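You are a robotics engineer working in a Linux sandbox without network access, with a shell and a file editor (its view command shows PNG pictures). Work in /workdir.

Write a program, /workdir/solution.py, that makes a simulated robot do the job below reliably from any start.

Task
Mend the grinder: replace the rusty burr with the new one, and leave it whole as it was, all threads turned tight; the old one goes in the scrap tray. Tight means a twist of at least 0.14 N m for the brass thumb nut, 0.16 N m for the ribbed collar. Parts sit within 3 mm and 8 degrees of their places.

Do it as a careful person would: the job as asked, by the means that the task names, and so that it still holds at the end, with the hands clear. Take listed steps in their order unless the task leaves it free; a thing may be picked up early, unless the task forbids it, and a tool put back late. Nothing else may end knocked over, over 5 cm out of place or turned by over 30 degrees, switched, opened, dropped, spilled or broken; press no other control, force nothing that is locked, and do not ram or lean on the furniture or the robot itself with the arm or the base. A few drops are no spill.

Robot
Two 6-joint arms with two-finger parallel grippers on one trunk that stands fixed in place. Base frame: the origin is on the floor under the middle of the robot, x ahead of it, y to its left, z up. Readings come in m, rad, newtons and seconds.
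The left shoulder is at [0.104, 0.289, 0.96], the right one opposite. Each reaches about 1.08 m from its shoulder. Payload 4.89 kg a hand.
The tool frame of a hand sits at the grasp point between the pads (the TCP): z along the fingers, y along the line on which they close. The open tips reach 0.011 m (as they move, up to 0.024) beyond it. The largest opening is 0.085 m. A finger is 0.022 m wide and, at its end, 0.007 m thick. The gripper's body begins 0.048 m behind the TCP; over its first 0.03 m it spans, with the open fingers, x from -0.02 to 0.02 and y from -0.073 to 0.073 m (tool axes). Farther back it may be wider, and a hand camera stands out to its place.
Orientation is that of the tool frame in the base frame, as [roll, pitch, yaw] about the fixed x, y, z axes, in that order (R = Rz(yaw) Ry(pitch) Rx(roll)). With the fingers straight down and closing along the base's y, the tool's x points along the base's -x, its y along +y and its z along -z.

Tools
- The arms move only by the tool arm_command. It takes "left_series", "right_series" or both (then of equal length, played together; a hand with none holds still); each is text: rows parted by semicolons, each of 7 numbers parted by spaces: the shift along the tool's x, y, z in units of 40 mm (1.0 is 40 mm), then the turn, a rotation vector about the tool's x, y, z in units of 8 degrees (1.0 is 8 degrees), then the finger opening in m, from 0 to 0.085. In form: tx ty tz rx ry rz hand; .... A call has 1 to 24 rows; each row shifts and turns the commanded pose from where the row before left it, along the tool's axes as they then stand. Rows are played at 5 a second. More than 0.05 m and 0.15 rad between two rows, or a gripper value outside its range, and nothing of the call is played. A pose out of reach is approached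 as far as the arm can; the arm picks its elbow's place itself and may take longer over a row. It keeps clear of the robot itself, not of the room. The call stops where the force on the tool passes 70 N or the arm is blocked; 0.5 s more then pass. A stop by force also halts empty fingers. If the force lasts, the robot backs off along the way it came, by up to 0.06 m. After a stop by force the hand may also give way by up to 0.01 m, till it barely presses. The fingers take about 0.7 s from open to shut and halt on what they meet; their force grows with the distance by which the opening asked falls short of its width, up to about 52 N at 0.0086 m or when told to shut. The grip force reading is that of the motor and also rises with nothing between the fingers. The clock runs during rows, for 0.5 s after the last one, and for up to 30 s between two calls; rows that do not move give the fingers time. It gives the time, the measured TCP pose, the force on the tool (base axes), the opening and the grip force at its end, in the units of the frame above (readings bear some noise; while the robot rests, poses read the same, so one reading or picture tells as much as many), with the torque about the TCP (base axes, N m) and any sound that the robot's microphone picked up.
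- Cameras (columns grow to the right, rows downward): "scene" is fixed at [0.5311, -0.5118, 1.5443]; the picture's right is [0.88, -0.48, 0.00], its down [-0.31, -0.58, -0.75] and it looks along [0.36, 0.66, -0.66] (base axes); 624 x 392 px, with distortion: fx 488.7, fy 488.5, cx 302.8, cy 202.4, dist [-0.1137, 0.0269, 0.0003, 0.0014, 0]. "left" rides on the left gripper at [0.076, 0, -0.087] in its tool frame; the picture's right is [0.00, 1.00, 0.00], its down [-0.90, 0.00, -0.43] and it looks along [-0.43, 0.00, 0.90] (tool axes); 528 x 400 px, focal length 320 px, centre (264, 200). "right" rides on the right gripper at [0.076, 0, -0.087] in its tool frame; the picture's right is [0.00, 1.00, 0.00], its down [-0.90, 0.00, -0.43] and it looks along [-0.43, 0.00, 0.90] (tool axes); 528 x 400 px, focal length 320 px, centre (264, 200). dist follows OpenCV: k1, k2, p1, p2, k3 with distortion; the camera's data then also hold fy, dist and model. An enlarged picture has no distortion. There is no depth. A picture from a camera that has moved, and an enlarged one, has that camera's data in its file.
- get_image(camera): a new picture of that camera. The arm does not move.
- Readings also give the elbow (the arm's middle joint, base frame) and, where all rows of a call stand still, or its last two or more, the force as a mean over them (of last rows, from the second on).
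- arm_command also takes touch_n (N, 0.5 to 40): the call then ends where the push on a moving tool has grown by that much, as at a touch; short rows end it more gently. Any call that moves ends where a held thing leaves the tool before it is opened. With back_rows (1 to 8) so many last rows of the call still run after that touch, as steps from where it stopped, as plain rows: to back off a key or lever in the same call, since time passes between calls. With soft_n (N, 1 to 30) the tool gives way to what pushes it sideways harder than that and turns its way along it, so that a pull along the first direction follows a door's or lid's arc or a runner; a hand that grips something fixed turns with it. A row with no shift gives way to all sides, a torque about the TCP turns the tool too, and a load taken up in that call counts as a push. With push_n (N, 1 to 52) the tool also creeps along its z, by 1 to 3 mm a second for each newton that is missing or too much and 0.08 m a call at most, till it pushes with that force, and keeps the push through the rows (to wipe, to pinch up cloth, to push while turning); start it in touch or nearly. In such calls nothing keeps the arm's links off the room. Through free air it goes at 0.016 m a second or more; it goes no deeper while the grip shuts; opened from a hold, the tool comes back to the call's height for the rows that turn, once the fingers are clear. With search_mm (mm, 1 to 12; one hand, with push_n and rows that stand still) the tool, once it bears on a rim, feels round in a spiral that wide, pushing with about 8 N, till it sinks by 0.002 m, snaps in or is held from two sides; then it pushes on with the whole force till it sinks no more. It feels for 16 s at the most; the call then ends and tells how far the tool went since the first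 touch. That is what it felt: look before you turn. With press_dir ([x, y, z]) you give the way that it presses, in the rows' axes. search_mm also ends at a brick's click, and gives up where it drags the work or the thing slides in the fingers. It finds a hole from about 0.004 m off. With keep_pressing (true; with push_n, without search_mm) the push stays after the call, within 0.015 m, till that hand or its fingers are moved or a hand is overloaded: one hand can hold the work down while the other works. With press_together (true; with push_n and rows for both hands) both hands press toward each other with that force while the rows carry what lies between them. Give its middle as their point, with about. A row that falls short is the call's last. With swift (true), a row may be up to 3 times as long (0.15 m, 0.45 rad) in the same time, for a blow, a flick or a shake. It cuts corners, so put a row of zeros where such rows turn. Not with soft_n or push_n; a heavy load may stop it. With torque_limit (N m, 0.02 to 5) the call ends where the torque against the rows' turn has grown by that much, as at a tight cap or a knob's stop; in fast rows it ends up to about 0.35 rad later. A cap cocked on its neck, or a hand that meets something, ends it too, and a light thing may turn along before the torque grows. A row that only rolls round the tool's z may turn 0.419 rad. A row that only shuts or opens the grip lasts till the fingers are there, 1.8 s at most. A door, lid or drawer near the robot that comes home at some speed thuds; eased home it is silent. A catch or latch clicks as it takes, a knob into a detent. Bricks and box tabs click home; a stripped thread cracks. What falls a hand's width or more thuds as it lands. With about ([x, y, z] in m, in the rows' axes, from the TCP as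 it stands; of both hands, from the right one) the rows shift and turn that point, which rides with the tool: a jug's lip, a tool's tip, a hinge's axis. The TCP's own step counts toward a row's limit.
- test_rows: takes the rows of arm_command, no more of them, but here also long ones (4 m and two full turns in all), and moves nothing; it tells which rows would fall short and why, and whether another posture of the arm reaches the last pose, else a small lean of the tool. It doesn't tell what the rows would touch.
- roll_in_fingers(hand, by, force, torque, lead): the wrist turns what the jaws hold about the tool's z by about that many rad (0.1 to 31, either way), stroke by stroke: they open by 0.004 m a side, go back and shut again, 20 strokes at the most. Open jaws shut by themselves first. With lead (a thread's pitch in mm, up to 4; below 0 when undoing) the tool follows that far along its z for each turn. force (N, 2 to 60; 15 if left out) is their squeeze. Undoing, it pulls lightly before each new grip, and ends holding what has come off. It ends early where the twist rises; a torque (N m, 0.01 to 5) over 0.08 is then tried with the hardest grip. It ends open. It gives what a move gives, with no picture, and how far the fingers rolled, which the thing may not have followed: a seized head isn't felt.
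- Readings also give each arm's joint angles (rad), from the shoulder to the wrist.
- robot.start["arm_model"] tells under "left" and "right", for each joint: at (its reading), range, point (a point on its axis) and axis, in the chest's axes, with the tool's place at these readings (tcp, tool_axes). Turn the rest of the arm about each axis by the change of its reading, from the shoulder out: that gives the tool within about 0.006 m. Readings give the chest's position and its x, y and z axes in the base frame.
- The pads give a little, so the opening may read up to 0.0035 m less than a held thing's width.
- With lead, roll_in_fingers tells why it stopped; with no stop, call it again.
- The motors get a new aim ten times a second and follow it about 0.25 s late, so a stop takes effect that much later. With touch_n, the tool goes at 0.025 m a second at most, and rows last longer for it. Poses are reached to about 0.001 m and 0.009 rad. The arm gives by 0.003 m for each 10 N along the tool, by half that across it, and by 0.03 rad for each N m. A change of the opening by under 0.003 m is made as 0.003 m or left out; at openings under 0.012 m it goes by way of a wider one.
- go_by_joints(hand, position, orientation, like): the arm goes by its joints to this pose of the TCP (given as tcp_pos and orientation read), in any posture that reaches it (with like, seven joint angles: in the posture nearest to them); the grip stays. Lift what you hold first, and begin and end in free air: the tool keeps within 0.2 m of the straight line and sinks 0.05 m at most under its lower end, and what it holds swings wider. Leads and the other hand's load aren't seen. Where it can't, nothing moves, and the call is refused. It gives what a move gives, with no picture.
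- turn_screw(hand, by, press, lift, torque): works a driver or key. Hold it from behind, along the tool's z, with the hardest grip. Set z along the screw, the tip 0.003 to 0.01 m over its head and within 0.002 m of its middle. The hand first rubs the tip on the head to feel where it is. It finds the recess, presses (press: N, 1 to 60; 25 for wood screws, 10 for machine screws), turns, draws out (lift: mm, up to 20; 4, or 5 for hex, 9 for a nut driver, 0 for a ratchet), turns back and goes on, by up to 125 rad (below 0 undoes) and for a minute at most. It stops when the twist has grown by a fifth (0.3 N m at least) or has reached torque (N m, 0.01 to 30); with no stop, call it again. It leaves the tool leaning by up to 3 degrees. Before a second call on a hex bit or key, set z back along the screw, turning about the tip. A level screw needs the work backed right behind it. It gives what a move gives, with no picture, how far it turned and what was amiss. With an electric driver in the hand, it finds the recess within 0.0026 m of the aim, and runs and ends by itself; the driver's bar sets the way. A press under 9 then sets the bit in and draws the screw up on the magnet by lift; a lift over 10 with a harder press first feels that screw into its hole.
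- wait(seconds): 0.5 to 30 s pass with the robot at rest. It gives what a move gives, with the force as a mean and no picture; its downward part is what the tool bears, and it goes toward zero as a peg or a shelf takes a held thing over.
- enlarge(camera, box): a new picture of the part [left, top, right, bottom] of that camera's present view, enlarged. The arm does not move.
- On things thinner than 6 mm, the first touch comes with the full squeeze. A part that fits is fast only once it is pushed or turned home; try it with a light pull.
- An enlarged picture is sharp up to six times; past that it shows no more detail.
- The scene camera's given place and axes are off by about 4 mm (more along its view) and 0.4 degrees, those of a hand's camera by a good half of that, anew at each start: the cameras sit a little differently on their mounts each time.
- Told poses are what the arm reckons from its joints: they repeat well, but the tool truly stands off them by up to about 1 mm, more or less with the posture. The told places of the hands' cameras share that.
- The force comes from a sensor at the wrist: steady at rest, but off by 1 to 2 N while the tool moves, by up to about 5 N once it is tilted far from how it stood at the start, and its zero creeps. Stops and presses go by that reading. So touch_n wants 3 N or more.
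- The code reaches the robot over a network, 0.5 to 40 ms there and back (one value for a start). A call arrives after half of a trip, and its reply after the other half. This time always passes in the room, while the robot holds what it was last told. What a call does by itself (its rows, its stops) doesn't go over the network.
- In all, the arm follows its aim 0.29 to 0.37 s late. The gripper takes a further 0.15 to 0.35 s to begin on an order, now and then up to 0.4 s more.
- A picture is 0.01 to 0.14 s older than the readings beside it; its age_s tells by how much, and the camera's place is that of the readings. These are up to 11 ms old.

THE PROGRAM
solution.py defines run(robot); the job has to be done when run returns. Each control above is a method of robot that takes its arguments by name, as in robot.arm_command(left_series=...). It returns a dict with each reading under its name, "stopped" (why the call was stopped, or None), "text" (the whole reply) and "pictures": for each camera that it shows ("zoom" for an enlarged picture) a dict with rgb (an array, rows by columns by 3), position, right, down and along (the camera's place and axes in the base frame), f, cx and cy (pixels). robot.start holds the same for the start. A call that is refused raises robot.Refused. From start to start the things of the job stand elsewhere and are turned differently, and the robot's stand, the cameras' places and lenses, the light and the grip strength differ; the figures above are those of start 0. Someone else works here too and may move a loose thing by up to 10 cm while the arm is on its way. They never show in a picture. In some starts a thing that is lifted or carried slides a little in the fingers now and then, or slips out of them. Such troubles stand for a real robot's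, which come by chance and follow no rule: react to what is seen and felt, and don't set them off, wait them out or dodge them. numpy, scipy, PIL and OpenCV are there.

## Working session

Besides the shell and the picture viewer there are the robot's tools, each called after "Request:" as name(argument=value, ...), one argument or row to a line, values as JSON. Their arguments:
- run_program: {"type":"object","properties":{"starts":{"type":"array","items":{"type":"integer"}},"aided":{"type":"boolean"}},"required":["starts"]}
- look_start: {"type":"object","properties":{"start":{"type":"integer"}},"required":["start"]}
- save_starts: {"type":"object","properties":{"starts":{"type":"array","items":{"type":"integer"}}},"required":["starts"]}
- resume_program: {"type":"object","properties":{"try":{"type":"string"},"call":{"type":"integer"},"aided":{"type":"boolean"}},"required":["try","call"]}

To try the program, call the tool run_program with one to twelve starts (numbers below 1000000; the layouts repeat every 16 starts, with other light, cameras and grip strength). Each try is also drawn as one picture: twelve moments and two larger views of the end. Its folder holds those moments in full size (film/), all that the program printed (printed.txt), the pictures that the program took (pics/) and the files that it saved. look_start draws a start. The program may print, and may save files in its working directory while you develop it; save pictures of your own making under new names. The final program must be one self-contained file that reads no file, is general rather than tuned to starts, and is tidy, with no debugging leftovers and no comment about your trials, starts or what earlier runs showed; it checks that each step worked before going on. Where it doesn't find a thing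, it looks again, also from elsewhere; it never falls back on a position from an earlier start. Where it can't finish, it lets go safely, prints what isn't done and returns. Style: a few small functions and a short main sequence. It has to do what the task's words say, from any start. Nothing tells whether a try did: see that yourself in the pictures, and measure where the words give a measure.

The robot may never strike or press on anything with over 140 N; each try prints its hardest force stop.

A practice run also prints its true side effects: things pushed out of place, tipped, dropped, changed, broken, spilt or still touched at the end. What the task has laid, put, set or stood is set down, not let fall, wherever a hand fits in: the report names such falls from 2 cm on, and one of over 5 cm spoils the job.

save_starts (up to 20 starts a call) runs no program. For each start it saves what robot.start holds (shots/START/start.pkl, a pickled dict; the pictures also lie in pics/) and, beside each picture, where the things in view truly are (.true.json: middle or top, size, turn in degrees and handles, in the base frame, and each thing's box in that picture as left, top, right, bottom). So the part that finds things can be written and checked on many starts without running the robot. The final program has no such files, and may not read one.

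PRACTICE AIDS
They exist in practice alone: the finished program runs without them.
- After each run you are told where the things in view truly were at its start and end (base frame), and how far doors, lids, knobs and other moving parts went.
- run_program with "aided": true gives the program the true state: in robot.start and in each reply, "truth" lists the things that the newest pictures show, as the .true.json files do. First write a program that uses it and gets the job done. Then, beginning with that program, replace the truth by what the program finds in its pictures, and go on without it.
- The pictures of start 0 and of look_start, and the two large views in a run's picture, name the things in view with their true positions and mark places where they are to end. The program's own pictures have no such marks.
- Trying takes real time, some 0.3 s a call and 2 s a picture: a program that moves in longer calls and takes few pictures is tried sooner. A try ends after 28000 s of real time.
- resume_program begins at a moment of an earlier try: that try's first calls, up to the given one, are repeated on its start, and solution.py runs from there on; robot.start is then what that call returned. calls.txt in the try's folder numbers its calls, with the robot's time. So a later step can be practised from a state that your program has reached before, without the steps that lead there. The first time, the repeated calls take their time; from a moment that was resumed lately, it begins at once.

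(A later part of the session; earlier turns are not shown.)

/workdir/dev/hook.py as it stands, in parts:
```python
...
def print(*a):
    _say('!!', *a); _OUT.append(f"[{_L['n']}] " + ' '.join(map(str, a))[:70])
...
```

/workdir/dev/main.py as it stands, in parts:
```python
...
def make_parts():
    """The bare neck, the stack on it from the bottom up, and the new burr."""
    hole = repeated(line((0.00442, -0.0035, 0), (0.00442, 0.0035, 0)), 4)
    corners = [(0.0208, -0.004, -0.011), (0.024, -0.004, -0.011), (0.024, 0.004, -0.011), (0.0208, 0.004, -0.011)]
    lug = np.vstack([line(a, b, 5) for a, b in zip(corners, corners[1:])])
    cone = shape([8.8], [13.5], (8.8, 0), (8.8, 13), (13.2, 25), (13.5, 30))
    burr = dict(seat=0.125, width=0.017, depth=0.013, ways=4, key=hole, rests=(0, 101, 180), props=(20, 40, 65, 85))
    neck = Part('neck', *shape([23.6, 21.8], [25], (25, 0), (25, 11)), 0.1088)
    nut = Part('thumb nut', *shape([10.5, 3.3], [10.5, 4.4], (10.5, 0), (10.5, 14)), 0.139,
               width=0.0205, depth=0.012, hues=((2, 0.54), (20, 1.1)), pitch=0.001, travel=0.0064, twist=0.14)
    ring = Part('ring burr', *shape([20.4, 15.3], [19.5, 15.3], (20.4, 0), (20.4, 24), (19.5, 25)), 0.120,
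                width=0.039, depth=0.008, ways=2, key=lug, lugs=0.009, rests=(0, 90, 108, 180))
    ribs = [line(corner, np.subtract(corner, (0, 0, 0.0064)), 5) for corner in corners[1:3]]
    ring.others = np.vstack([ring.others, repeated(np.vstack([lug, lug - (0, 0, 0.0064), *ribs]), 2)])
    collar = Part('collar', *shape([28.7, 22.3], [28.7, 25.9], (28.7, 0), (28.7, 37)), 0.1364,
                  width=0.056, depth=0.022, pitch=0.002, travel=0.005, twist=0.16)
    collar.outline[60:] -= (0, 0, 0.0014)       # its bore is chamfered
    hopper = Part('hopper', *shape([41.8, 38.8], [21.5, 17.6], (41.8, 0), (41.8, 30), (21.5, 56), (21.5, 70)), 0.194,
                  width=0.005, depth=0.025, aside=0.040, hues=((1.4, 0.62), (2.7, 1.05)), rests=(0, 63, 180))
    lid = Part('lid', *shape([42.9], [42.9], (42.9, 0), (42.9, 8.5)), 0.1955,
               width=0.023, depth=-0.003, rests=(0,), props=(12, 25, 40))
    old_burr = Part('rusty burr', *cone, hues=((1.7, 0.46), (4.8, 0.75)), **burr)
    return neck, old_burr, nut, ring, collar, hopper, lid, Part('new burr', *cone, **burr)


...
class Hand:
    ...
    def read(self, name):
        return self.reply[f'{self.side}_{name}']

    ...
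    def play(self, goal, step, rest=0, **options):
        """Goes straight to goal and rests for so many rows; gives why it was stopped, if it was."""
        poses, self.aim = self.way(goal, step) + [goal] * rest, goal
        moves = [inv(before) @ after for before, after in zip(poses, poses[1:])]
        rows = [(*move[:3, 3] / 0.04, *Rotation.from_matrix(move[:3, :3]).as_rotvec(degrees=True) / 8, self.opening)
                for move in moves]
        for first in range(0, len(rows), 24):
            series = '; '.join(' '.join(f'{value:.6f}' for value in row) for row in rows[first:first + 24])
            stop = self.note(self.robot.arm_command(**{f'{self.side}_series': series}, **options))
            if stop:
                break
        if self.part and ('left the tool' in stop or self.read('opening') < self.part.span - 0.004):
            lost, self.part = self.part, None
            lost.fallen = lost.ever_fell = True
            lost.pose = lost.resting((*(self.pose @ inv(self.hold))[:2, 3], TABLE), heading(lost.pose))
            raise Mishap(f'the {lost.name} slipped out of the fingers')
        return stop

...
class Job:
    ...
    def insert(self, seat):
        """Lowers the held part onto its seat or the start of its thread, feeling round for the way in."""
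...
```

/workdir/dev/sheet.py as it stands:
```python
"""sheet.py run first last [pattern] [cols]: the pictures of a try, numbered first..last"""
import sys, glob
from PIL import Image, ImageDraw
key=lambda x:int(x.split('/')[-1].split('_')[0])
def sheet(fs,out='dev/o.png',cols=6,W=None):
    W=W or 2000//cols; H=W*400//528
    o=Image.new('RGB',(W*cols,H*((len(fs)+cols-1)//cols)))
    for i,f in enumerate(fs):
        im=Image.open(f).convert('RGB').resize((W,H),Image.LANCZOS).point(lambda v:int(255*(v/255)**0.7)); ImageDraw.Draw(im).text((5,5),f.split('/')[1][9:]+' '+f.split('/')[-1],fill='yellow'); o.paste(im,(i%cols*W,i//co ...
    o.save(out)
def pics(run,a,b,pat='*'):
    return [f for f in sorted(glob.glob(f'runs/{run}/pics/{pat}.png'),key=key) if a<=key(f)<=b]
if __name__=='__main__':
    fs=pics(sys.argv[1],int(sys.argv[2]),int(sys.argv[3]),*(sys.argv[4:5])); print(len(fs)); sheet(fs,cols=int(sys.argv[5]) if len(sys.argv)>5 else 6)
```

View /workdir/runs/052_start3214/film.png

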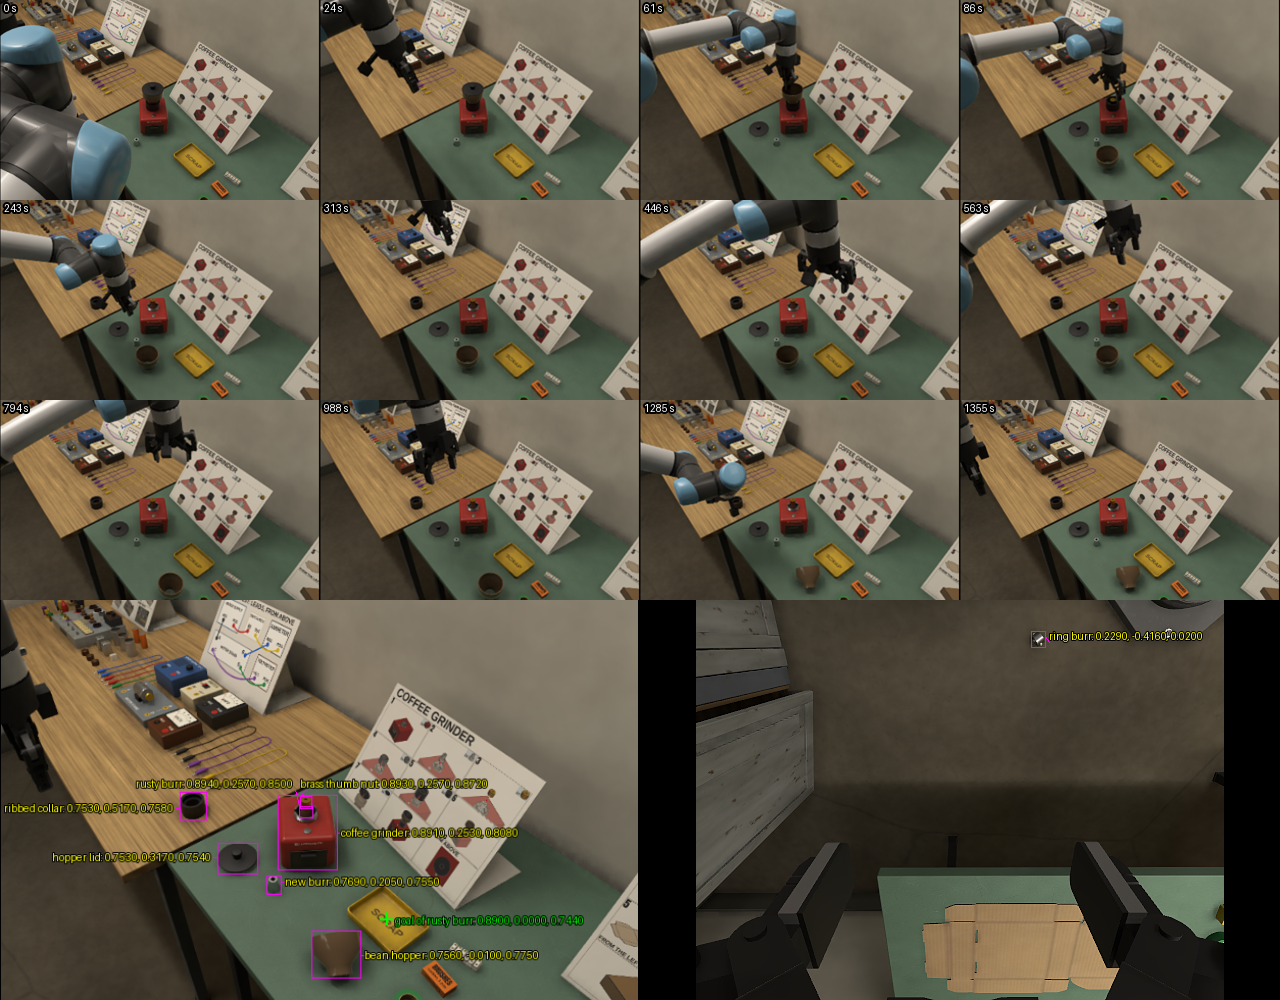

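```bash
cd /workdir; sed -n 86,102p runs/052_start3214/calls.txt | tr '\n' ';' | sed 's/arm_command/ac/g'; echo; python3 - <<'E'
import sys,json,glob,numpy as np; sys.path.insert(0,'dev')
from sheet import *
fs=pics('052_start3214',100,2000); print(len(fs), fs[-1])
ks=[key(f) for f in fs]
gaps=[(a,b) for a,b in zip(ks,ks[1:]) if b-a>=8]; print(gaps)
sel=[]
for a,b in gaps: sel+=[fs[ks.index(a)],fs[ks.index(b)]]
sheet(sel[:18],cols=6)
E
```

```text
86 218.5 s ac;87 219.6 s ac;88 219.6 s get_image;89 222.4 s ac;90 222.4 s enlarge;91 224.2 s ac;92 224.2 s enlarge;93 226.5 s ac;94 229.2 s ac;95 231.2 s ac;96 234.1 s ac;97 234.9 s ac;98 236.7 s ac;99 238.0 s ac;100 238.8 s ac;101 240.4 s ac;102 240.5 s enlarge;
249 runs/052_start3214/pics/657_zoom.png
[(110, 121), (322, 336), (521, 531), (581, 592), (598, 608), (614, 625), (631, 641), (645, 655)]
```

View /workdir/dev/o.png

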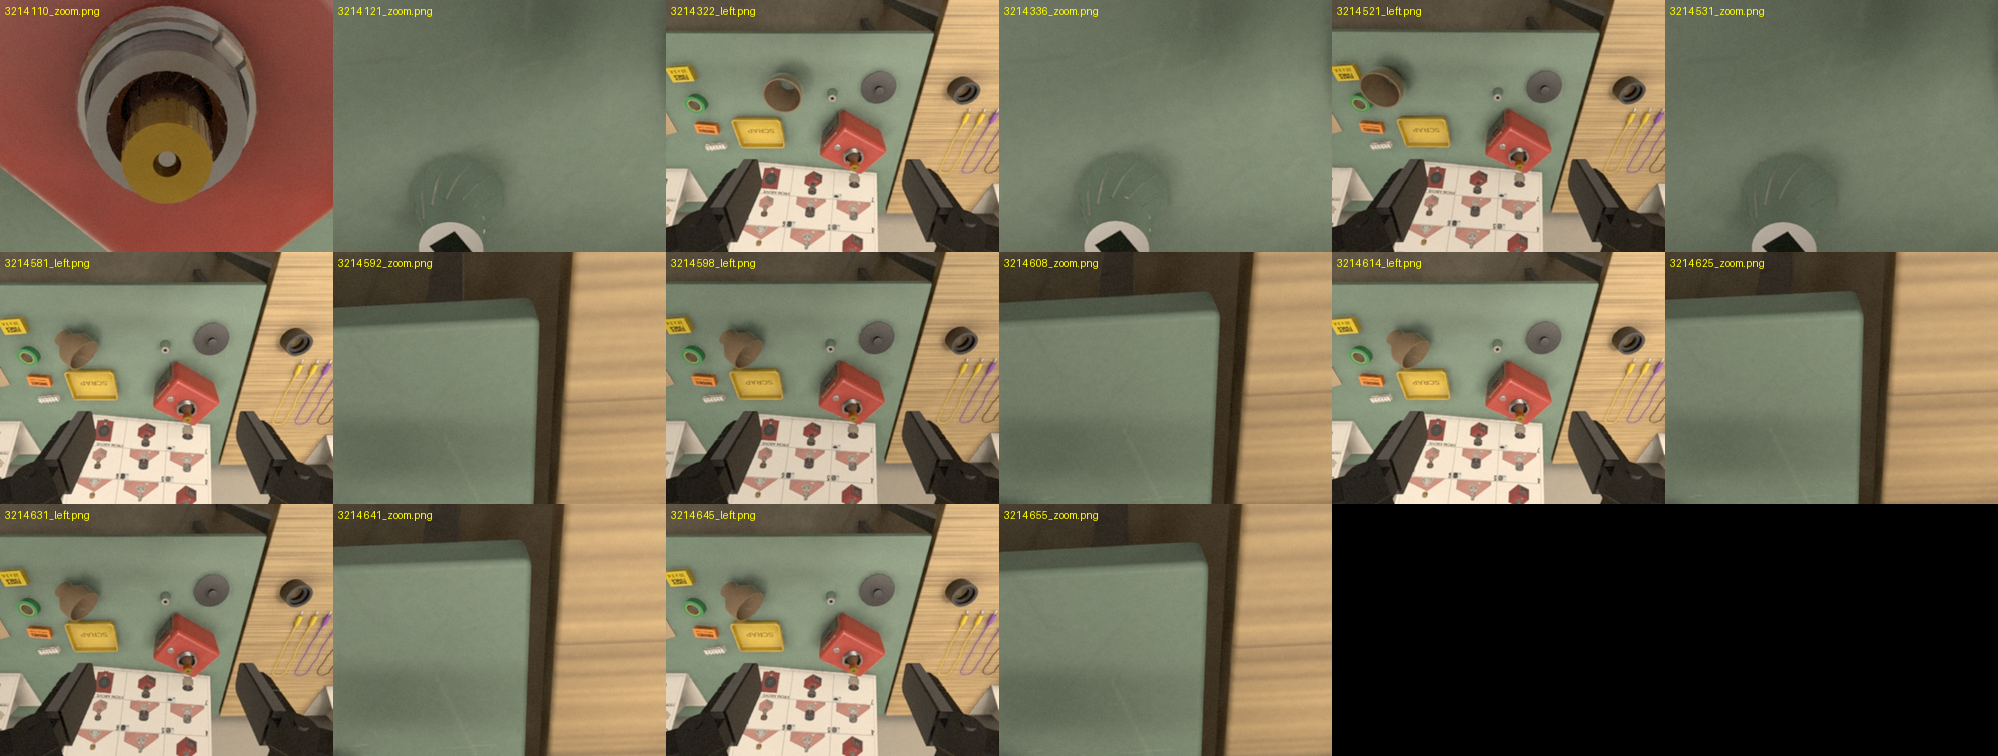

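```bash
cd /workdir; grep -h -A4 "rescue hopper slant 0" runs/04*/log.txt | cut -c1-170 | head -40; python3 - <<'E'
import re
L=open('runs/052_start3214/calls.txt').read().split('\n')
# stretches of 8+ arm commands in a row after call 102
run=[]
for l in L[102:]:
    if 'arm_command' in l: run.append(l)
    else:
        if len(run)>=7: print(';'.join(x.replace(' s arm_command','') for x in run))
        run=[]
E
```

```text
[371 816s]   rescue hopper slant 0 -> 0 span 5.0 tool tilt 0 in part 0 spin 0.04
[375 824s]   took hopper tilt 0 op 0.0044 ff 46.0
[380 832s]   hold hopper in tool [  0.15 -40.    -1.31] changed [0.   0.   0.37] turn 0.0 share 0.71 op 0.0044 ff 46.0
[382 835s]   lower gap -0.2 F [-0.8, 0.8, 0.8]
[388 844s]     searching 0 thumb nut None
--
[548 1068s]   rescue hopper slant 0 -> 0 span 5.0 tool tilt 0 in part 0 spin -0.74
[552 1078s]   took hopper tilt 0 op 0.0044 ff 46.3
[557 1086s]   hold hopper in tool [  0.32 -40.    -1.06] changed [0.   0.   0.73] turn 0.0 share 0.72 op 0.0044 ff 46.0
[559 1089s]   lower gap 0.1 F [0.4, 0.2, 0.1]
[565 1096s]     searching 0 thumb nut None
--
[275 518s]   rescue hopper slant 0 -> 0 span 5.0 tool tilt 0 in part 0 spin 0.01
[279 526s]   took hopper tilt 0 op 0.0036 ff 47.9
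[284 535s]   hold hopper in tool [  0.42 -40.     0.37] changed [ 0.   0.  -0.1] turn 0.0 share 0.72 op 0.0036 ff 47.5
[286 538s]   lower gap 0.3 F [0.2, 0.0, 1.9]
[291 546s]     no ring burr [806.27 305.15 765.  ] share 0.24
--
[304 766s]   rescue hopper slant 0 -> 0 span 5.0 tool tilt 0 in part 0 spin 0.04
[308 774s]   took hopper tilt 0 op 0.0044 ff 43.1
[313 781s]   hold hopper in tool [  0.06 -40.    -1.95] changed [0.   0.   0.24] turn 0.0 share 0.72 op 0.0044 ff 43.3
[315 784s]   lower gap 0.5 F [0.2, -0.3, 1.0]
[321 792s] located ring burr [873.54 507.24 765.6 ] sl 0.2 share 0.82 vs expected [0.14 0.27 0.02] err [0.54 0.24 0.6 ] yaw -137.8 true 43.0 tilt 0  G -33.6
--
[340 614s]   rescue hopper slant 0 -> 0 span 5.0 tool tilt 0 in part 0 spin 0.06
[344 623s]   took hopper tilt 0 op 0.0039 ff 48.0
[349 631s]   hold hopper in tool [ -0.04 -40.    -1.76] changed [0.   0.   0.24] turn 0.0 share 0.72 op 0.0039 ff 48.0
[351 634s]   lower gap 0.1 F [0.6, 0.2, 1.8]
[357 641s]     not tumbled ring burr [643.05 514.41 760.09]
286 701.8;287 703.3;288 705.9;289 707.4;290 709.4;291 711.0;292 713.1;293 714.5;294 715.3;295 716.4;296 718.2;297 719.7
476 1120.8;477 1122.2;478 1124.8;479 1126.3;480 1128.2;481 1129.4;482 1130.2;483 1132.1;484 1133.5
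535 1216.0;536 1217.6;537 1220.2;538 1221.9;539 1223.1;540 1223.9;541 1225.2;542 1228.7;543 1230.2
551 1246.6;552 1248.2;553 1250.8;554 1252.5;555 1253.7;556 1254.6;557 1255.8;558 1259.2;559 1260.7
567 1275.8;568 1277.4;569 1280.1;570 1281.5;571 1282.9;572 1283.8;573 1285.0;574 1288.2;575 1289.7
583 1305.4;584 1307.0;585 1309.7;586 1311.1;587 1312.5;588 1313.4;589 1314.6;590 1317.8;591 1319.3
597 1331.3;598 1332.9;599 1335.6;600 1337.4;601 1338.6;602 1339.6;603 1340.9;604 1344.3;605 1345.7
```

```bash
cd /workdir; sed -i 's/width=0.039, depth=0.008, ways=2/width=0.039, depth=0.010, ways=2/' dev/main.py; diff dev/main_052.py dev/main.py; cp dev/main.py dev/main_053.py; cp dev/main.py solution.py; python3 -c "import solution"
```

```text
173c173
<                 width=0.039, depth=0.008, ways=2, key=lug, lugs=0.009, rests=(0, 90, 108, 180))
---
>                 width=0.039, depth=0.010, ways=2, key=lug, lugs=0.009, rests=(0, 90, 108, 180))
```

Request:
run_program(
  starts=[6400,6401,6402,6403,6404,6406,6408,6409,6410,6413,6414,6415],
)

```text
start 6400: the program ran to its end; ended at 999 s after 294 calls; force stops 0; side effects: none; picture: runs/053_start6400/film.png
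truly, at the start (base frame, m): coffee grinder middle [0.891, 0.194, 0.808], turned -70.0 degrees; new burr middle [0.739, -0.005, 0.755], turned -120.0 degrees; bean hopper middle [0.896, 0.196, 0.899], turned -70.0 degrees; hopper lid middle [0.896, 0.196, 0.941], turned -70.0 degrees; ribbed collar middle [0.896, 0.196, 0.857], turned -70.0 degrees; scrap top [0.878, -0.025, 0.744], turned -46.0 degrees
truly, at the end (base frame, m): coffee grinder middle [0.891, 0.194, 0.808], turned -70.0 degrees; bean hopper middle [0.895, 0.196, 0.899], turned -72.0 degrees; hopper lid middle [0.895, 0.196, 0.941], turned -70.0 degrees; ribbed collar middle [0.896, 0.196, 0.858], turned -67.0 degrees; rusty burr middle [0.877, -0.024, 0.759], turned -46.0 degrees; scrap top [0.878, -0.025, 0.744], turned -46.0 degrees
truly, parts that move: spares box lid flap turns from 90 (shut) to 0 (open) degrees: 0 at the start, 0 to 0 on the way, 0 at the end; spares box left lid wing turns from 90 (shut) to 0 (open) degrees: 0 at the start, 0 to 0 on the way, 0 at the end; spares box lid turns from 90 (shut) to 0 (open) degrees: 0 at the start, 0 to 0 on the way, 0 at the end; spares box right lid wing turns from 90 (shut) to 0 (open) degrees: 0 at the start, 0 to 0 on the way, 0 at the end
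The grinder is mended.

start 6401: the program ran to its end; ended at 1001 s after 304 calls; force stops 0; side effects: none; picture: runs/053_start6401/film.png
truly, at the start (base frame, m): coffee grinder middle [0.848, 0.271, 0.808], turned -83.0 degrees; new burr middle [0.803, 0.032, 0.755], turned 155.0 degrees; bean hopper middle [0.853, 0.272, 0.899], turned -83.0 degrees; hopper lid middle [0.853, 0.272, 0.941], turned -83.0 degrees; ribbed collar middle [0.853, 0.272, 0.857], turned -83.0 degrees; scrap top [0.913, 0.081, 0.744], turned -109.0 degrees; yellow carton middle [0.715, -0.145, 0.749], turned -86.0 degrees; green tape roll middle [0.797, -0.145, 0.749], turned -90.0 degrees
truly, at the end (base frame, m): coffee grinder middle [0.848, 0.271, 0.808], turned -83.0 degrees; bean hopper middle [0.852, 0.272, 0.899], turned -83.0 degrees; hopper lid middle [0.852, 0.272, 0.941], turned -81.0 degrees; ribbed collar middle [0.853, 0.272, 0.858], turned -81.0 degrees; rusty burr middle [0.911, 0.082, 0.759], turned -109.0 degrees; scrap top [0.913, 0.081, 0.744], turned -109.0 degrees
truly, parts that move: spares box lid flap turns from 90 (shut) to 0 (open) degrees: 0 at the start, 0 to 0 on the way, 0 at the end; spares box lid turns from 90 (shut) to 0 (open) degrees: 0 at the start, 0 to 0 on the way, 0 at the end; spares box left lid wing turns from 90 (shut) to 0 (open) degrees: 0 at the start, 0 to 0 on the way, 0 at the end; spares box right lid wing turns from 90 (shut) to 0 (open) degrees: 0 at the start, 0 to 0 on the way, 0 at the end
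the rusty burr slipped out of the fingers
The grinder is mended.

start 6402: the program ran to its end; ended at 1004 s after 300 calls; force stops 0; side effects: none; picture: runs/053_start6402/film.png
truly, at the start (base frame, m): coffee grinder middle [0.798, 0.004, 0.808], turned -94.0 degrees; new burr middle [0.957, -0.079, 0.755], turned 21.0 degrees; bean hopper middle [0.803, 0.004, 0.899], turned -94.0 degrees; hopper lid middle [0.803, 0.004, 0.941], turned -94.0 degrees; ribbed collar middle [0.803, 0.004, 0.857], turned -94.0 degrees; scrap top [0.94, -0.2, 0.744], turned -90.0 degrees
truly, at the end (base frame, m): coffee grinder middle [0.798, 0.004, 0.808], turned -94.0 degrees; bean hopper middle [0.803, 0.004, 0.899], turned -94.0 degrees; hopper lid middle [0.804, 0.003, 0.941], turned -94.0 degrees; ribbed collar middle [0.803, 0.004, 0.858], turned -92.0 degrees; rusty burr middle [0.937, -0.202, 0.759], turned -90.0 degrees; scrap top [0.94, -0.2, 0.744], turned -90.0 degrees
truly, parts that move: spares box lid flap turns from 90 (shut) to 0 (open) degrees: 0 at the start, 0 to 0 on the way, 0 at the end; spares box left lid wing turns from 90 (shut) to 0 (open) degrees: 0 at the start, 0 to 0 on the way, 0 at the end; spares box lid turns from 90 (shut) to 0 (open) degrees: 0 at the start, 0 to 0 on the way, 0 at the end
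The grinder is mended.

start 6403: the program ran to its end; ended at 994 s after 313 calls; force stops 0; side effects: none; picture: runs/053_start6403/film.png
truly, at the start (base frame, m): coffee grinder middle [0.646, 0.035, 0.808], turned -115.0 degrees; new burr middle [0.785, 0.119, 0.755], turned 25.0 degrees; bean hopper middle [0.651, 0.032, 0.899], turned -115.0 degrees; hopper lid middle [0.651, 0.032, 0.941], turned -115.0 degrees; ribbed collar middle [0.651, 0.032, 0.857], turned -115.0 degrees; scrap top [0.79, -0.15, 0.744], turned -90.0 degrees; yellow carton middle [0.615, -0.295, 0.749], turned -86.0 degrees; green tape roll middle [0.697, -0.295, 0.749], turned -90.0 degrees; orange carton middle [0.775, -0.295, 0.749], turned -96.0 degrees
truly, at the end (base frame, m): coffee grinder middle [0.646, 0.035, 0.808], turned -115.0 degrees; bean hopper middle [0.65, 0.032, 0.899], turned -116.0 degrees; hopper lid middle [0.65, 0.032, 0.941], turned -115.0 degrees; ribbed collar middle [0.651, 0.032, 0.858], turned -114.0 degrees; rusty burr middle [0.791, -0.151, 0.759], turned -135.0 degrees; scrap top [0.79, -0.15, 0.744], turned -90.0 degrees
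truly, parts that move: spares box lid flap turns from 90 (shut) to 0 (open) degrees: 0 at the start, 0 to 0 on the way, 0 at the end; spares box left lid wing turns from 90 (shut) to 0 (open) degrees: 0 at the start, 0 to 0 on the way, 0 at the end; spares box lid turns from 90 (shut) to 0 (open) degrees: 0 at the start, 0 to 0 on the way, 0 at the end; spares box right lid wing turns from 90 (shut) to 0 (open) degrees: 0 at the start, 0 to 0 on the way, 0 at the end
the fingers did not close on the hopper
The grinder is mended.

start 6404: the program ran to its end; ended at 1017 s after 337 calls; force stops 0; side effects: none; picture: runs/053_start6404/film.png
truly, at the start (base frame, m): coffee grinder middle [0.876, 0.076, 0.808], turned -107.0 degrees; new burr middle [0.721, -0.055, 0.755], turned -44.0 degrees; bean hopper middle [0.881, 0.075, 0.899], turned -107.0 degrees; hopper lid middle [0.881, 0.075, 0.941], turned -107.0 degrees; ribbed collar middle [0.881, 0.075, 0.857], turned -107.0 degrees; scrap top [0.841, -0.179, 0.744], turned -156.0 degrees; yellow plug middle [0.836, 0.365, 0.746], turned -90.0 degrees; yellow plug middle [0.836, 0.405, 0.746], turned -90.0 degrees; purple plug middle [0.836, 0.44, 0.746], turned -90.0 degrees; purple plug middle [0.836, 0.48, 0.746], turned -90.0 degrees
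truly, at the end (base frame, m): coffee grinder middle [0.876, 0.076, 0.808], turned -107.0 degrees; bean hopper middle [0.88, 0.076, 0.899], turned -105.0 degrees; hopper lid middle [0.88, 0.075, 0.941], turned -108.0 degrees; ribbed collar middle [0.881, 0.075, 0.858], turned -106.0 degrees; rusty burr middle [0.841, -0.177, 0.759], turned -111.0 degrees; scrap top [0.841, -0.179, 0.744], turned -156.0 degrees
truly, parts that move: spares box lid flap turns from 90 (shut) to 0 (open) degrees: 0 at the start, 0 to 0 on the way, 0 at the end; spares box lid turns from 90 (shut) to 0 (open) degrees: 0 at the start, 0 to 0 on the way, 0 at the end; spares box right lid wing turns from 90 (shut) to 0 (open) degrees: 0 at the start, 0 to 0 on the way, 0 at the end
the fingers did not close on the ring burr
The grinder is mended.

start 6406: the program ran to its end; ended at 980 s after 294 calls; force stops 0; side effects: none; picture: runs/053_start6406/film.png
truly, at the start (base frame, m): coffee grinder middle [0.725, 0.242, 0.808], turned -137.0 degrees; new burr middle [0.581, 0.049, 0.755], turned 144.0 degrees; bean hopper middle [0.728, 0.238, 0.899], turned -137.0 degrees; hopper lid middle [0.728, 0.238, 0.941], turned -137.0 degrees; ribbed collar middle [0.728, 0.238, 0.857], turned -137.0 degrees; scrap top [0.79, 0.0, 0.744], turned -90.0 degrees; yellow carton middle [0.615, -0.145, 0.749], turned -86.0 degrees; green tape roll middle [0.697, -0.145, 0.749], turned -90.0 degrees; yellow plug middle [0.736, 0.565, 0.746], turned -90.0 degrees; yellow plug middle [0.736, 0.605, 0.746], turned -90.0 degrees; purple plug middle [0.736, 0.64, 0.746], turned -90.0 degrees; orange carton middle [0.775, -0.145, 0.749], turned -96.0 degrees
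truly, at the end (base frame, m): coffee grinder middle [0.725, 0.241, 0.808], turned -137.0 degrees; bean hopper middle [0.727, 0.238, 0.899], turned -140.0 degrees; hopper lid middle [0.727, 0.238, 0.941], turned -137.0 degrees; ribbed collar middle [0.728, 0.238, 0.858], turned -135.0 degrees; rusty burr middle [0.788, 0.0, 0.759], turned -134.0 degrees; scrap top [0.79, 0.0, 0.744], turned -90.0 degrees
truly, parts that move: spares box lid flap turns from 90 (shut) to 0 (open) degrees: 0 at the start, 0 to 0 on the way, 0 at the end; spares box left lid wing turns from 90 (shut) to 0 (open) degrees: 0 at the start, 0 to 0 on the way, 0 at the end; spares box lid turns from 90 (shut) to 0 (open) degrees: 0 at the start, 0 to 0 on the way, 0 at the end; spares box right lid wing turns from 90 (shut) to 0 (open) degrees: 0 at the start, 0 to 0 on the way, 0 at the end
The grinder is mended.

start 6408: the program ran to its end; ended at 939 s after 295 calls; force stops 0; side effects: none; picture: runs/053_start6408/film.png
truly, at the start (base frame, m): coffee grinder middle [0.909, 0.181, 0.808], turned -139.0 degrees; new burr middle [0.765, 0.08, 0.755], turned 9.0 degrees; bean hopper middle [0.912, 0.177, 0.899], turned -139.0 degrees; hopper lid middle [0.912, 0.177, 0.941], turned -139.0 degrees; ribbed collar middle [0.912, 0.177, 0.857], turned -139.0 degrees; scrap top [0.864, -0.084, 0.744], turned -152.0 degrees
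truly, at the end (base frame, m): coffee grinder middle [0.909, 0.181, 0.808], turned -139.0 degrees; bean hopper middle [0.911, 0.178, 0.899], turned -139.0 degrees; hopper lid middle [0.911, 0.178, 0.941], turned -140.0 degrees; ribbed collar middle [0.912, 0.177, 0.858], turned -138.0 degrees; rusty burr middle [0.864, -0.083, 0.759], turned -152.0 degrees; scrap top [0.864, -0.084, 0.744], turned -152.0 degrees
truly, parts that move: spares box lid flap turns from 90 (shut) to 0 (open) degrees: 0 at the start, 0 to 0 on the way, 0 at the end; spares box left lid wing turns from 90 (shut) to 0 (open) degrees: 0 at the start, 0 to 0 on the way, 0 at the end; spares box lid turns from 90 (shut) to 0 (open) degrees: 0 at the start, 0 to 0 on the way, 0 at the end; spares box right lid wing turns from 90 (shut) to 0 (open) degrees: 0 at the start, 0 to 0 on the way, 0 at the end
The grinder is mended.

start 6409: the program ran to its end; ended at 981 s after 299 calls; force stops 0; side effects: none; picture: runs/053_start6409/film.png
truly, at the start (base frame, m): coffee grinder middle [0.845, 0.178, 0.808], turned -63.0 degrees; new burr middle [0.821, -0.022, 0.755], turned -157.0 degrees; bean hopper middle [0.85, 0.18, 0.899], turned -63.0 degrees; hopper lid middle [0.85, 0.18, 0.941], turned -63.0 degrees; ribbed collar middle [0.85, 0.18, 0.857], turned -63.0 degrees; scrap top [0.969, -0.035, 0.744], turned 28.0 degrees
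truly, at the end (base frame, m): coffee grinder middle [0.845, 0.178, 0.808], turned -63.0 degrees; bean hopper middle [0.85, 0.181, 0.899], turned -63.0 degrees; hopper lid middle [0.851, 0.181, 0.941], turned -64.0 degrees; ribbed collar middle [0.85, 0.18, 0.858], turned -61.0 degrees; rusty burr middle [0.967, -0.034, 0.759], turned -62.0 degrees; scrap top [0.969, -0.035, 0.744], turned 28.0 degrees
truly, parts that move: spares box lid flap turns from 90 (shut) to 0 (open) degrees: 0 at the start, 0 to 0 on the way, 0 at the end; spares box left lid wing turns from 90 (shut) to 0 (open) degrees: 0 at the start, 0 to 0 on the way, 0 at the end; spares box lid turns from 90 (shut) to 0 (open) degrees: 0 at the start, 0 to 0 on the way, 0 at the end; spares box right lid wing turns from 90 (shut) to 0 (open) degrees: 0 at the start, 0 to 0 on the way, 0 at the end
The grinder is mended.

start 6410: the program ran to its end; ended at 0 s after 2 calls; force stops 0; side effects: none; picture: runs/053_start6410/film.png
truly, at the start (base frame, m): coffee grinder middle [0.707, 0.072, 0.808], turned -38.0 degrees; new burr middle [0.887, -0.045, 0.755], turned -64.0 degrees; bean hopper middle [0.71, 0.076, 0.899], turned -38.0 degrees; hopper lid middle [0.71, 0.076, 0.941], turned -38.0 degrees; ribbed collar middle [0.71, 0.076, 0.857], turned -38.0 degrees; scrap top [0.84, -0.15, 0.744], turned -90.0 degrees
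truly, at the end (base frame, m): coffee grinder middle [0.707, 0.072, 0.808], turned -38.0 degrees; new burr middle [0.887, -0.045, 0.755], turned -64.0 degrees; bean hopper middle [0.71, 0.076, 0.899], turned -38.0 degrees; hopper lid middle [0.71, 0.076, 0.941], turned -38.0 degrees; ribbed collar middle [0.71, 0.076, 0.857], turned -38.0 degrees; scrap top [0.84, -0.15, 0.744], turned -90.0 degrees
Stopped: the grinder is nowhere to be seen. Not done: find the things, take off the lid, take off the hopper, take off the collar, take off the ring burr, take off the thumb nut, scrap the rusty burr, fit the new burr, fit the thumb nut, fit the ring burr, fit the collar, fit the hopper, fit the lid, check the scrap tray

start 6413: the program ran to its end; ended at 1009 s after 298 calls; force stops 0; side effects: none; picture: runs/053_start6413/film.png
truly, at the start (base frame, m): coffee grinder middle [0.851, 0.075, 0.808], turned -87.0 degrees; new burr middle [0.686, -0.175, 0.755], turned 118.0 degrees; bean hopper middle [0.856, 0.076, 0.899], turned -87.0 degrees; hopper lid middle [0.856, 0.076, 0.941], turned -87.0 degrees; ribbed collar middle [0.856, 0.076, 0.857], turned -87.0 degrees; scrap top [0.657, 0.075, 0.744], turned 162.0 degrees
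truly, at the end (base frame, m): coffee grinder middle [0.851, 0.075, 0.808], turned -87.0 degrees; bean hopper middle [0.855, 0.076, 0.899], turned -88.0 degrees; hopper lid middle [0.855, 0.076, 0.941], turned -87.0 degrees; ribbed collar middle [0.856, 0.076, 0.858], turned -84.0 degrees; rusty burr middle [0.655, 0.076, 0.759], turned -109.0 degrees; scrap top [0.657, 0.075, 0.744], turned 162.0 degrees
truly, parts that move: spares box lid flap turns from 90 (shut) to 0 (open) degrees: 0 at the start, 0 to 0 on the way, 0 at the end; spares box lid turns from 90 (shut) to 0 (open) degrees: 0 at the start, 0 to 0 on the way, 0 at the end; spares box left lid wing turns from 90 (shut) to 0 (open) degrees: 0 at the start, 0 to 0 on the way, 0 at the end; spares box right lid wing turns from 90 (shut) to 0 (open) degrees: 0 at the start, 0 to 0 on the way, 0 at the end; spares box back wall turns from 90 (shut) to 0 (open) degrees: -0 at the start, -0 to -0 on the way, -0 at the end
The grinder is mended.

start 6414: the program ran to its end; ended at 1001 s after 317 calls; force stops 0; side effects: none; picture: runs/053_start6414/film.png
truly, at the start (base frame, m): coffee grinder middle [0.891, 0.253, 0.808], turned -34.0 degrees; new burr middle [0.769, 0.205, 0.755], turned -162.0 degrees; bean hopper middle [0.893, 0.258, 0.899], turned -34.0 degrees; hopper lid middle [0.893, 0.258, 0.941], turned -34.0 degrees; ribbed collar middle [0.893, 0.258, 0.857], turned -34.0 degrees; scrap top [0.89, 0.0, 0.744], turned -90.0 degrees; yellow plug middle [0.836, 0.565, 0.746], turned -90.0 degrees; yellow plug middle [0.836, 0.605, 0.746], turned -90.0 degrees; purple plug middle [0.836, 0.64, 0.746], turned -90.0 degrees
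truly, at the end (base frame, m): coffee grinder middle [0.89, 0.254, 0.808], turned -33.0 degrees; bean hopper middle [0.893, 0.258, 0.899], turned -33.0 degrees; hopper lid middle [0.892, 0.258, 0.941], turned -33.0 degrees; ribbed collar middle [0.893, 0.258, 0.858], turned -31.0 degrees; rusty burr middle [0.886, 0.0, 0.759], turned -45.0 degrees; scrap top [0.89, 0.0, 0.744], turned -90.0 degrees
truly, parts that move: spares box lid flap turns from 90 (shut) to 0 (open) degrees: 0 at the start, 0 to 0 on the way, 0 at the end; spares box right lid wing turns from 90 (shut) to 0 (open) degrees: 0 at the start, 0 to 0 on the way, 0 at the end; spares box lid turns from 90 (shut) to 0 (open) degrees: 0 at the start, 0 to 0 on the way, 0 at the end
the fingers did not close on the thumb nut
The grinder is mended.

start 6415: the program ran to its end; ended at 1017 s after 335 calls; force stops 0; side effects: none; picture: runs/053_start6415/film.png
truly, at the start (base frame, m): coffee grinder middle [0.852, 0.154, 0.808], turned -158.0 degrees; new burr middle [0.736, 0.096, 0.755], turned -40.0 degrees; bean hopper middle [0.854, 0.15, 0.899], turned -158.0 degrees; hopper lid middle [0.854, 0.15, 0.941], turned -158.0 degrees; ribbed collar middle [0.854, 0.15, 0.857], turned -158.0 degrees; scrap top [0.818, -0.05, 0.744], turned 75.0 degrees; yellow carton middle [0.765, -0.195, 0.749], turned -86.0 degrees; scrap tray middle [0.818, -0.05, 0.751], turned 75.0 degrees
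truly, at the end (base frame, m): coffee grinder middle [0.852, 0.154, 0.808], turned -158.0 degrees; bean hopper middle [0.853, 0.15, 0.899], turned -158.0 degrees; hopper lid middle [0.853, 0.151, 0.941], turned -158.0 degrees; ribbed collar middle [0.854, 0.15, 0.858], turned -160.0 degrees; rusty burr middle [0.815, -0.049, 0.759], turned -150.0 degrees; scrap top [0.818, -0.05, 0.744], turned 75.0 degrees
truly, parts that move: spares box lid flap turns from 90 (shut) to 0 (open) degrees: 0 at the start, 0 to 0 on the way, 0 at the end; spares box left lid wing turns from 90 (shut) to 0 (open) degrees: 0 at the start, 0 to 0 on the way, 0 at the end; spares box lid turns from 90 (shut) to 0 (open) degrees: 0 at the start, 0 to 0 on the way, 0 at the end
the ring burr slipped out of the fingers
the ring burr slipped out of the fingers
The grinder is mended.
```

View /workdir/runs/053_start6410/film.png

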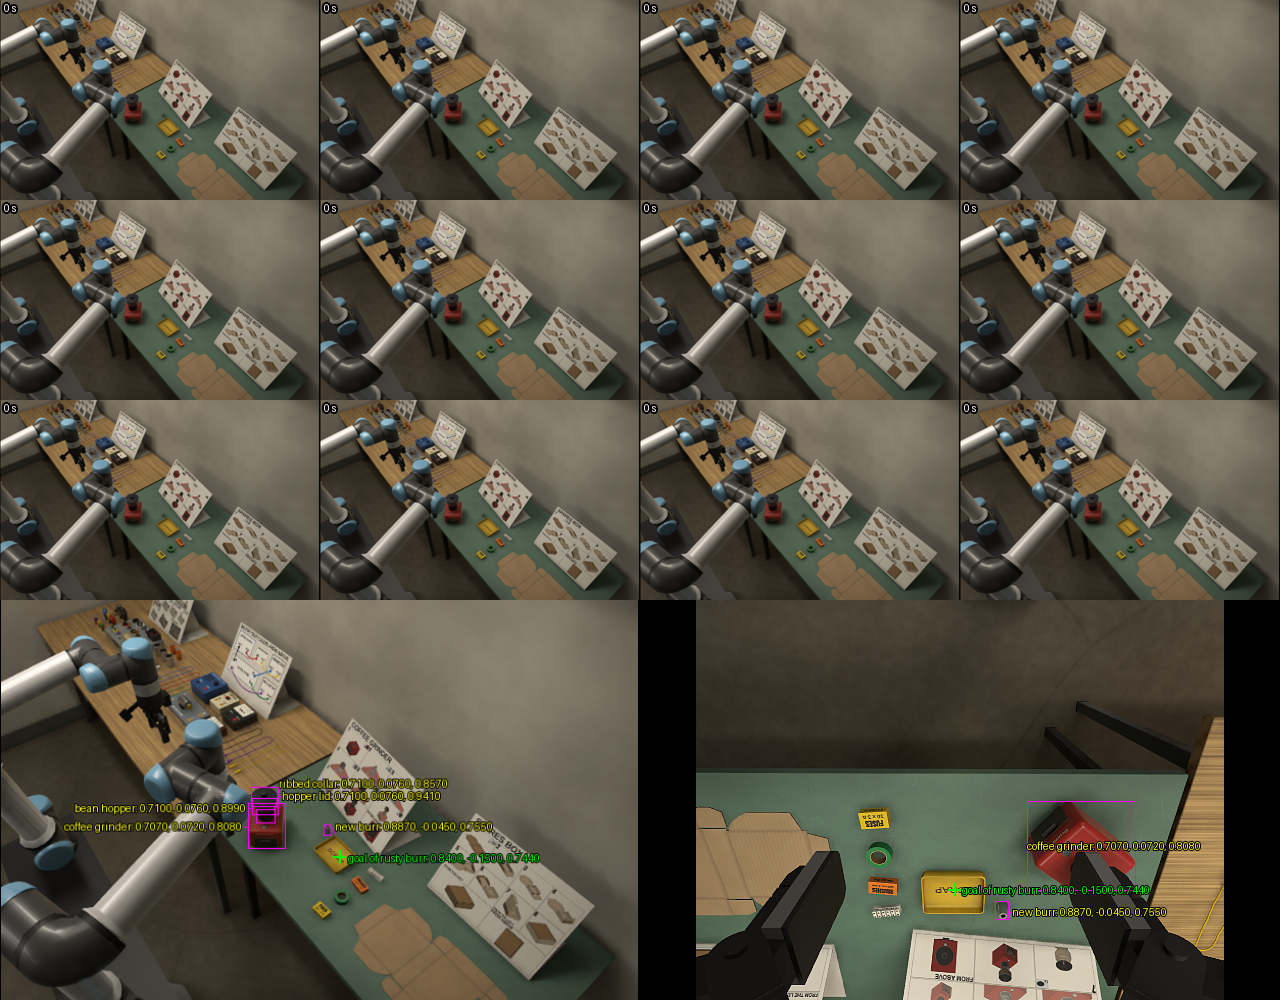

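```bash
cd /workdir; ls runs/053_start6410/pics; ls shots | wc -l; python3 - <<'E'
import glob,json,numpy as np,cv2
from PIL import Image
rows=[];seen=set()
for f in sorted(glob.glob('runs/*/pics/000_scene.png')+glob.glob('shots/*/pics/*_scene.png')):
    s=int(f.split('/')[1].split('start')[-1])
    if s in seen: continue
    seen.add(s)
    rgb=np.array(Image.open(f).convert('RGB'))
    red, green, blue = np.moveaxis(cv2.GaussianBlur(rgb.astype(np.float32), (0, 0), 1.0), 2, 0)
    mask = cv2.morphologyEx(np.uint8(red > 2 * np.maximum(green, blue) + 8), cv2.MORPH_OPEN, np.ones((3, 3)))
    count, _, stats, middles = cv2.connectedComponentsWithStats(mask)
    a=sorted(stats[1:,4])[::-1]+[0,0]
    rows.append((a[0],a[1],s,s%16))
rows.sort(); print(len(rows)); print([tuple(map(int,r)) for r in rows[:14]]); print('second', sorted([(int(r[1]),int(r[0]),r[2]) for r in rows])[-6:]); print(np.median([r[0] for r in rows]))
E
```

```text
000_left.json
000_left.png
000_right.json
000_right.png
000_scene.json
000_scene.png
001_scene.json
001_scene.png
002_scene.json
002_scene.png
16
110
[(291, 37, 6410, 10), (1063, 15, 777773, 13), (1181, 471, 115, 3), (1276, 1064, 6403, 3), (1351, 52, 17, 1), (1369, 68, 42, 10), (1396, 72, 24, 8), (1412, 50, 3205, 5), (1462, 79, 1, 1), (1473, 39, 52, 4), (1527, 12, 123, 11), (1539, 70, 36, 4), (1566, 18, 108, 12), (1602, 64, 102, 6)]
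second [(279, 3973, 3212), (355, 2262, 35), (426, 2534, 58), (471, 1181, 115), (525, 2690, 6402), (1064, 1276, 6403)]
2644.5
```

Request:
save_starts(
  starts=[500000,500001,500002,500003,500004,500005,500006,500007,500008,500009,500010,500011,500012,500013,500014,500015,500016,500017,500018,500019],
)

```text
shots/500000: start.pkl, pics/000_scene.true.json, pics/000_right.true.json, pics/000_left.true.json
shots/500001: start.pkl, pics/000_scene.true.json, pics/000_right.true.json, pics/000_left.true.json
shots/500002: start.pkl, pics/000_scene.true.json, pics/000_right.true.json, pics/000_left.true.json
shots/500003: start.pkl, pics/000_scene.true.json, pics/000_right.true.json, pics/000_left.true.json
shots/500004: start.pkl, pics/000_scene.true.json, pics/000_right.true.json, pics/000_left.true.json
shots/500005: start.pkl, pics/000_scene.true.json, pics/000_right.true.json, pics/000_left.true.json
shots/500006: start.pkl, pics/000_scene.true.json, pics/000_right.true.json, pics/000_left.true.json
shots/500007: start.pkl, pics/000_scene.true.json, pics/000_right.true.json, pics/000_left.true.json
shots/500008: start.pkl, pics/000_scene.true.json, pics/000_right.true.json, pics/000_left.true.json
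shots/500009: start.pkl, pics/000_scene.true.json, pics/000_right.true.json, pics/000_left.true.json
shots/500010: start.pkl, pics/000_scene.true.json, pics/000_right.true.json, pics/000_left.true.json
shots/500011: start.pkl, pics/000_scene.true.json, pics/000_right.true.json, pics/000_left.true.json
shots/500012: start.pkl, pics/000_scene.true.json, pics/000_right.true.json, pics/000_left.true.json
shots/500013: start.pkl, pics/000_scene.true.json, pics/000_right.true.json, pics/000_left.true.json
shots/500014: start.pkl, pics/000_scene.true.json, pics/000_right.true.json, pics/000_left.true.json
shots/500015: start.pkl, pics/000_scene.true.json, pics/000_right.true.json, pics/000_left.true.json
shots/500016: start.pkl, pics/000_scene.true.json, pics/000_right.true.json, pics/000_left.true.json
shots/500017: start.pkl, pics/000_scene.true.json, pics/000_right.true.json, pics/000_left.true.json
shots/500018: start.pkl, pics/000_scene.true.json, pics/000_right.true.json, pics/000_left.true.json
shots/500019: start.pkl, pics/000_scene.true.json, pics/000_right.true.json, pics/000_left.true.json
```

Request:
save_starts(
  starts=[500020,500021,500022,500023,500024,500025,500026,500027,500028,500029,500030,500031,500032,500033,500034,500035,500036,500037,500038,500039],
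)

```text
shots/500020: start.pkl, pics/000_scene.true.json, pics/000_right.true.json, pics/000_left.true.json
shots/500021: start.pkl, pics/000_scene.true.json, pics/000_right.true.json, pics/000_left.true.json
shots/500022: start.pkl, pics/000_scene.true.json, pics/000_right.true.json, pics/000_left.true.json
shots/500023: start.pkl, pics/000_scene.true.json, pics/000_right.true.json, pics/000_left.true.json
shots/500024: start.pkl, pics/000_scene.true.json, pics/000_right.true.json, pics/000_left.true.json
shots/500025: start.pkl, pics/000_scene.true.json, pics/000_right.true.json, pics/000_left.true.json
shots/500026: start.pkl, pics/000_scene.true.json, pics/000_right.true.json, pics/000_left.true.json
shots/500027: start.pkl, pics/000_scene.true.json, pics/000_right.true.json, pics/000_left.true.json
shots/500028: start.pkl, pics/000_scene.true.json, pics/000_right.true.json, pics/000_left.true.json
shots/500029: start.pkl, pics/000_scene.true.json, pics/000_right.true.json, pics/000_left.true.json
shots/500030: start.pkl, pics/000_scene.true.json, pics/000_right.true.json, pics/000_left.true.json
shots/500031: start.pkl, pics/000_scene.true.json, pics/000_right.true.json, pics/000_left.true.json
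shots/500032: start.pkl, pics/000_scene.true.json, pics/000_right.true.json, pics/000_left.true.json
shots/500033: start.pkl, pics/000_scene.true.json, pics/000_right.true.json, pics/000_left.true.json
shots/500034: start.pkl, pics/000_scene.true.json, pics/000_right.true.json, pics/000_left.true.json
shots/500035: start.pkl, pics/000_scene.true.json, pics/000_right.true.json, pics/000_left.true.json
shots/500036: start.pkl, pics/000_scene.true.json, pics/000_right.true.json, pics/000_left.true.json
shots/500037: start.pkl, pics/000_scene.true.json, pics/000_right.true.json, pics/000_left.true.json
shots/500038: start.pkl, pics/000_scene.true.json, pics/000_right.true.json, pics/000_left.true.json
shots/500039: start.pkl, pics/000_scene.true.json, pics/000_right.true.json, pics/000_left.true.json
```

Request:
save_starts(
  starts=[500040,500041,500042,500043,500044,500045,500046,500047,500048,500049,500050,500051,500052,500053,500054,500055,500056,500057,500058,500059],
)

```text
shots/500040: start.pkl, pics/000_scene.true.json, pics/000_right.true.json, pics/000_left.true.json
shots/500041: start.pkl, pics/000_scene.true.json, pics/000_right.true.json, pics/000_left.true.json
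shots/500042: start.pkl, pics/000_scene.true.json, pics/000_right.true.json, pics/000_left.true.json
shots/500043: start.pkl, pics/000_scene.true.json, pics/000_right.true.json, pics/000_left.true.json
shots/500044: start.pkl, pics/000_scene.true.json, pics/000_right.true.json, pics/000_left.true.json
shots/500045: start.pkl, pics/000_scene.true.json, pics/000_right.true.json, pics/000_left.true.json
shots/500046: start.pkl, pics/000_scene.true.json, pics/000_right.true.json, pics/000_left.true.json
shots/500047: start.pkl, pics/000_scene.true.json, pics/000_right.true.json, pics/000_left.true.json
shots/500048: start.pkl, pics/000_scene.true.json, pics/000_right.true.json, pics/000_left.true.json
shots/500049: start.pkl, pics/000_scene.true.json, pics/000_right.true.json, pics/000_left.true.json
shots/500050: start.pkl, pics/000_scene.true.json, pics/000_right.true.json, pics/000_left.true.json
shots/500051: start.pkl, pics/000_scene.true.json, pics/000_right.true.json, pics/000_left.true.json
shots/500052: start.pkl, pics/000_scene.true.json, pics/000_right.true.json, pics/000_left.true.json
shots/500053: start.pkl, pics/000_scene.true.json, pics/000_right.true.json, pics/000_left.true.json
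shots/500054: start.pkl, pics/000_scene.true.json, pics/000_right.true.json, pics/000_left.true.json
shots/500055: start.pkl, pics/000_scene.true.json, pics/000_right.true.json, pics/000_left.true.json
shots/500056: start.pkl, pics/000_scene.true.json, pics/000_right.true.json, pics/000_left.true.json
shots/500057: start.pkl, pics/000_scene.true.json, pics/000_right.true.json, pics/000_left.true.json
shots/500058: start.pkl, pics/000_scene.true.json, pics/000_right.true.json, pics/000_left.true.json
shots/500059: start.pkl, pics/000_scene.true.json, pics/000_right.true.json, pics/000_left.true.json
```

Request:
save_starts(
  starts=[500060,500061,500062,500063,500064,500065,500066,500067,500068,500069,500070,500071,500072,500073,500074,500075,500076,500077,500078,500079],
)

```text
shots/500060: start.pkl, pics/000_scene.true.json, pics/000_right.true.json, pics/000_left.true.json
shots/500061: start.pkl, pics/000_scene.true.json, pics/000_right.true.json, pics/000_left.true.json
shots/500062: start.pkl, pics/000_scene.true.json, pics/000_right.true.json, pics/000_left.true.json
shots/500063: start.pkl, pics/000_scene.true.json, pics/000_right.true.json, pics/000_left.true.json
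shots/500064: start.pkl, pics/000_scene.true.json, pics/000_right.true.json, pics/000_left.true.json
shots/500065: start.pkl, pics/000_scene.true.json, pics/000_right.true.json, pics/000_left.true.json
shots/500066: start.pkl, pics/000_scene.true.json, pics/000_right.true.json, pics/000_left.true.json
shots/500067: start.pkl, pics/000_scene.true.json, pics/000_right.true.json, pics/000_left.true.json
shots/500068: start.pkl, pics/000_scene.true.json, pics/000_right.true.json, pics/000_left.true.json
shots/500069: start.pkl, pics/000_scene.true.json, pics/000_right.true.json, pics/000_left.true.json
shots/500070: start.pkl, pics/000_scene.true.json, pics/000_right.true.json, pics/000_left.true.json
shots/500071: start.pkl, pics/000_scene.true.json, pics/000_right.true.json, pics/000_left.true.json
shots/500072: start.pkl, pics/000_scene.true.json, pics/000_right.true.json, pics/000_left.true.json
shots/500073: start.pkl, pics/000_scene.true.json, pics/000_right.true.json, pics/000_left.true.json
shots/500074: start.pkl, pics/000_scene.true.json, pics/000_right.true.json, pics/000_left.true.json
shots/500075: start.pkl, pics/000_scene.true.json, pics/000_right.true.json, pics/000_left.true.json
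shots/500076: start.pkl, pics/000_scene.true.json, pics/000_right.true.json, pics/000_left.true.json
shots/500077: start.pkl, pics/000_scene.true.json, pics/000_right.true.json, pics/000_left.true.json
shots/500078: start.pkl, pics/000_scene.true.json, pics/000_right.true.json, pics/000_left.true.json
shots/500079: start.pkl, pics/000_scene.true.json, pics/000_right.true.json, pics/000_left.true.json
```

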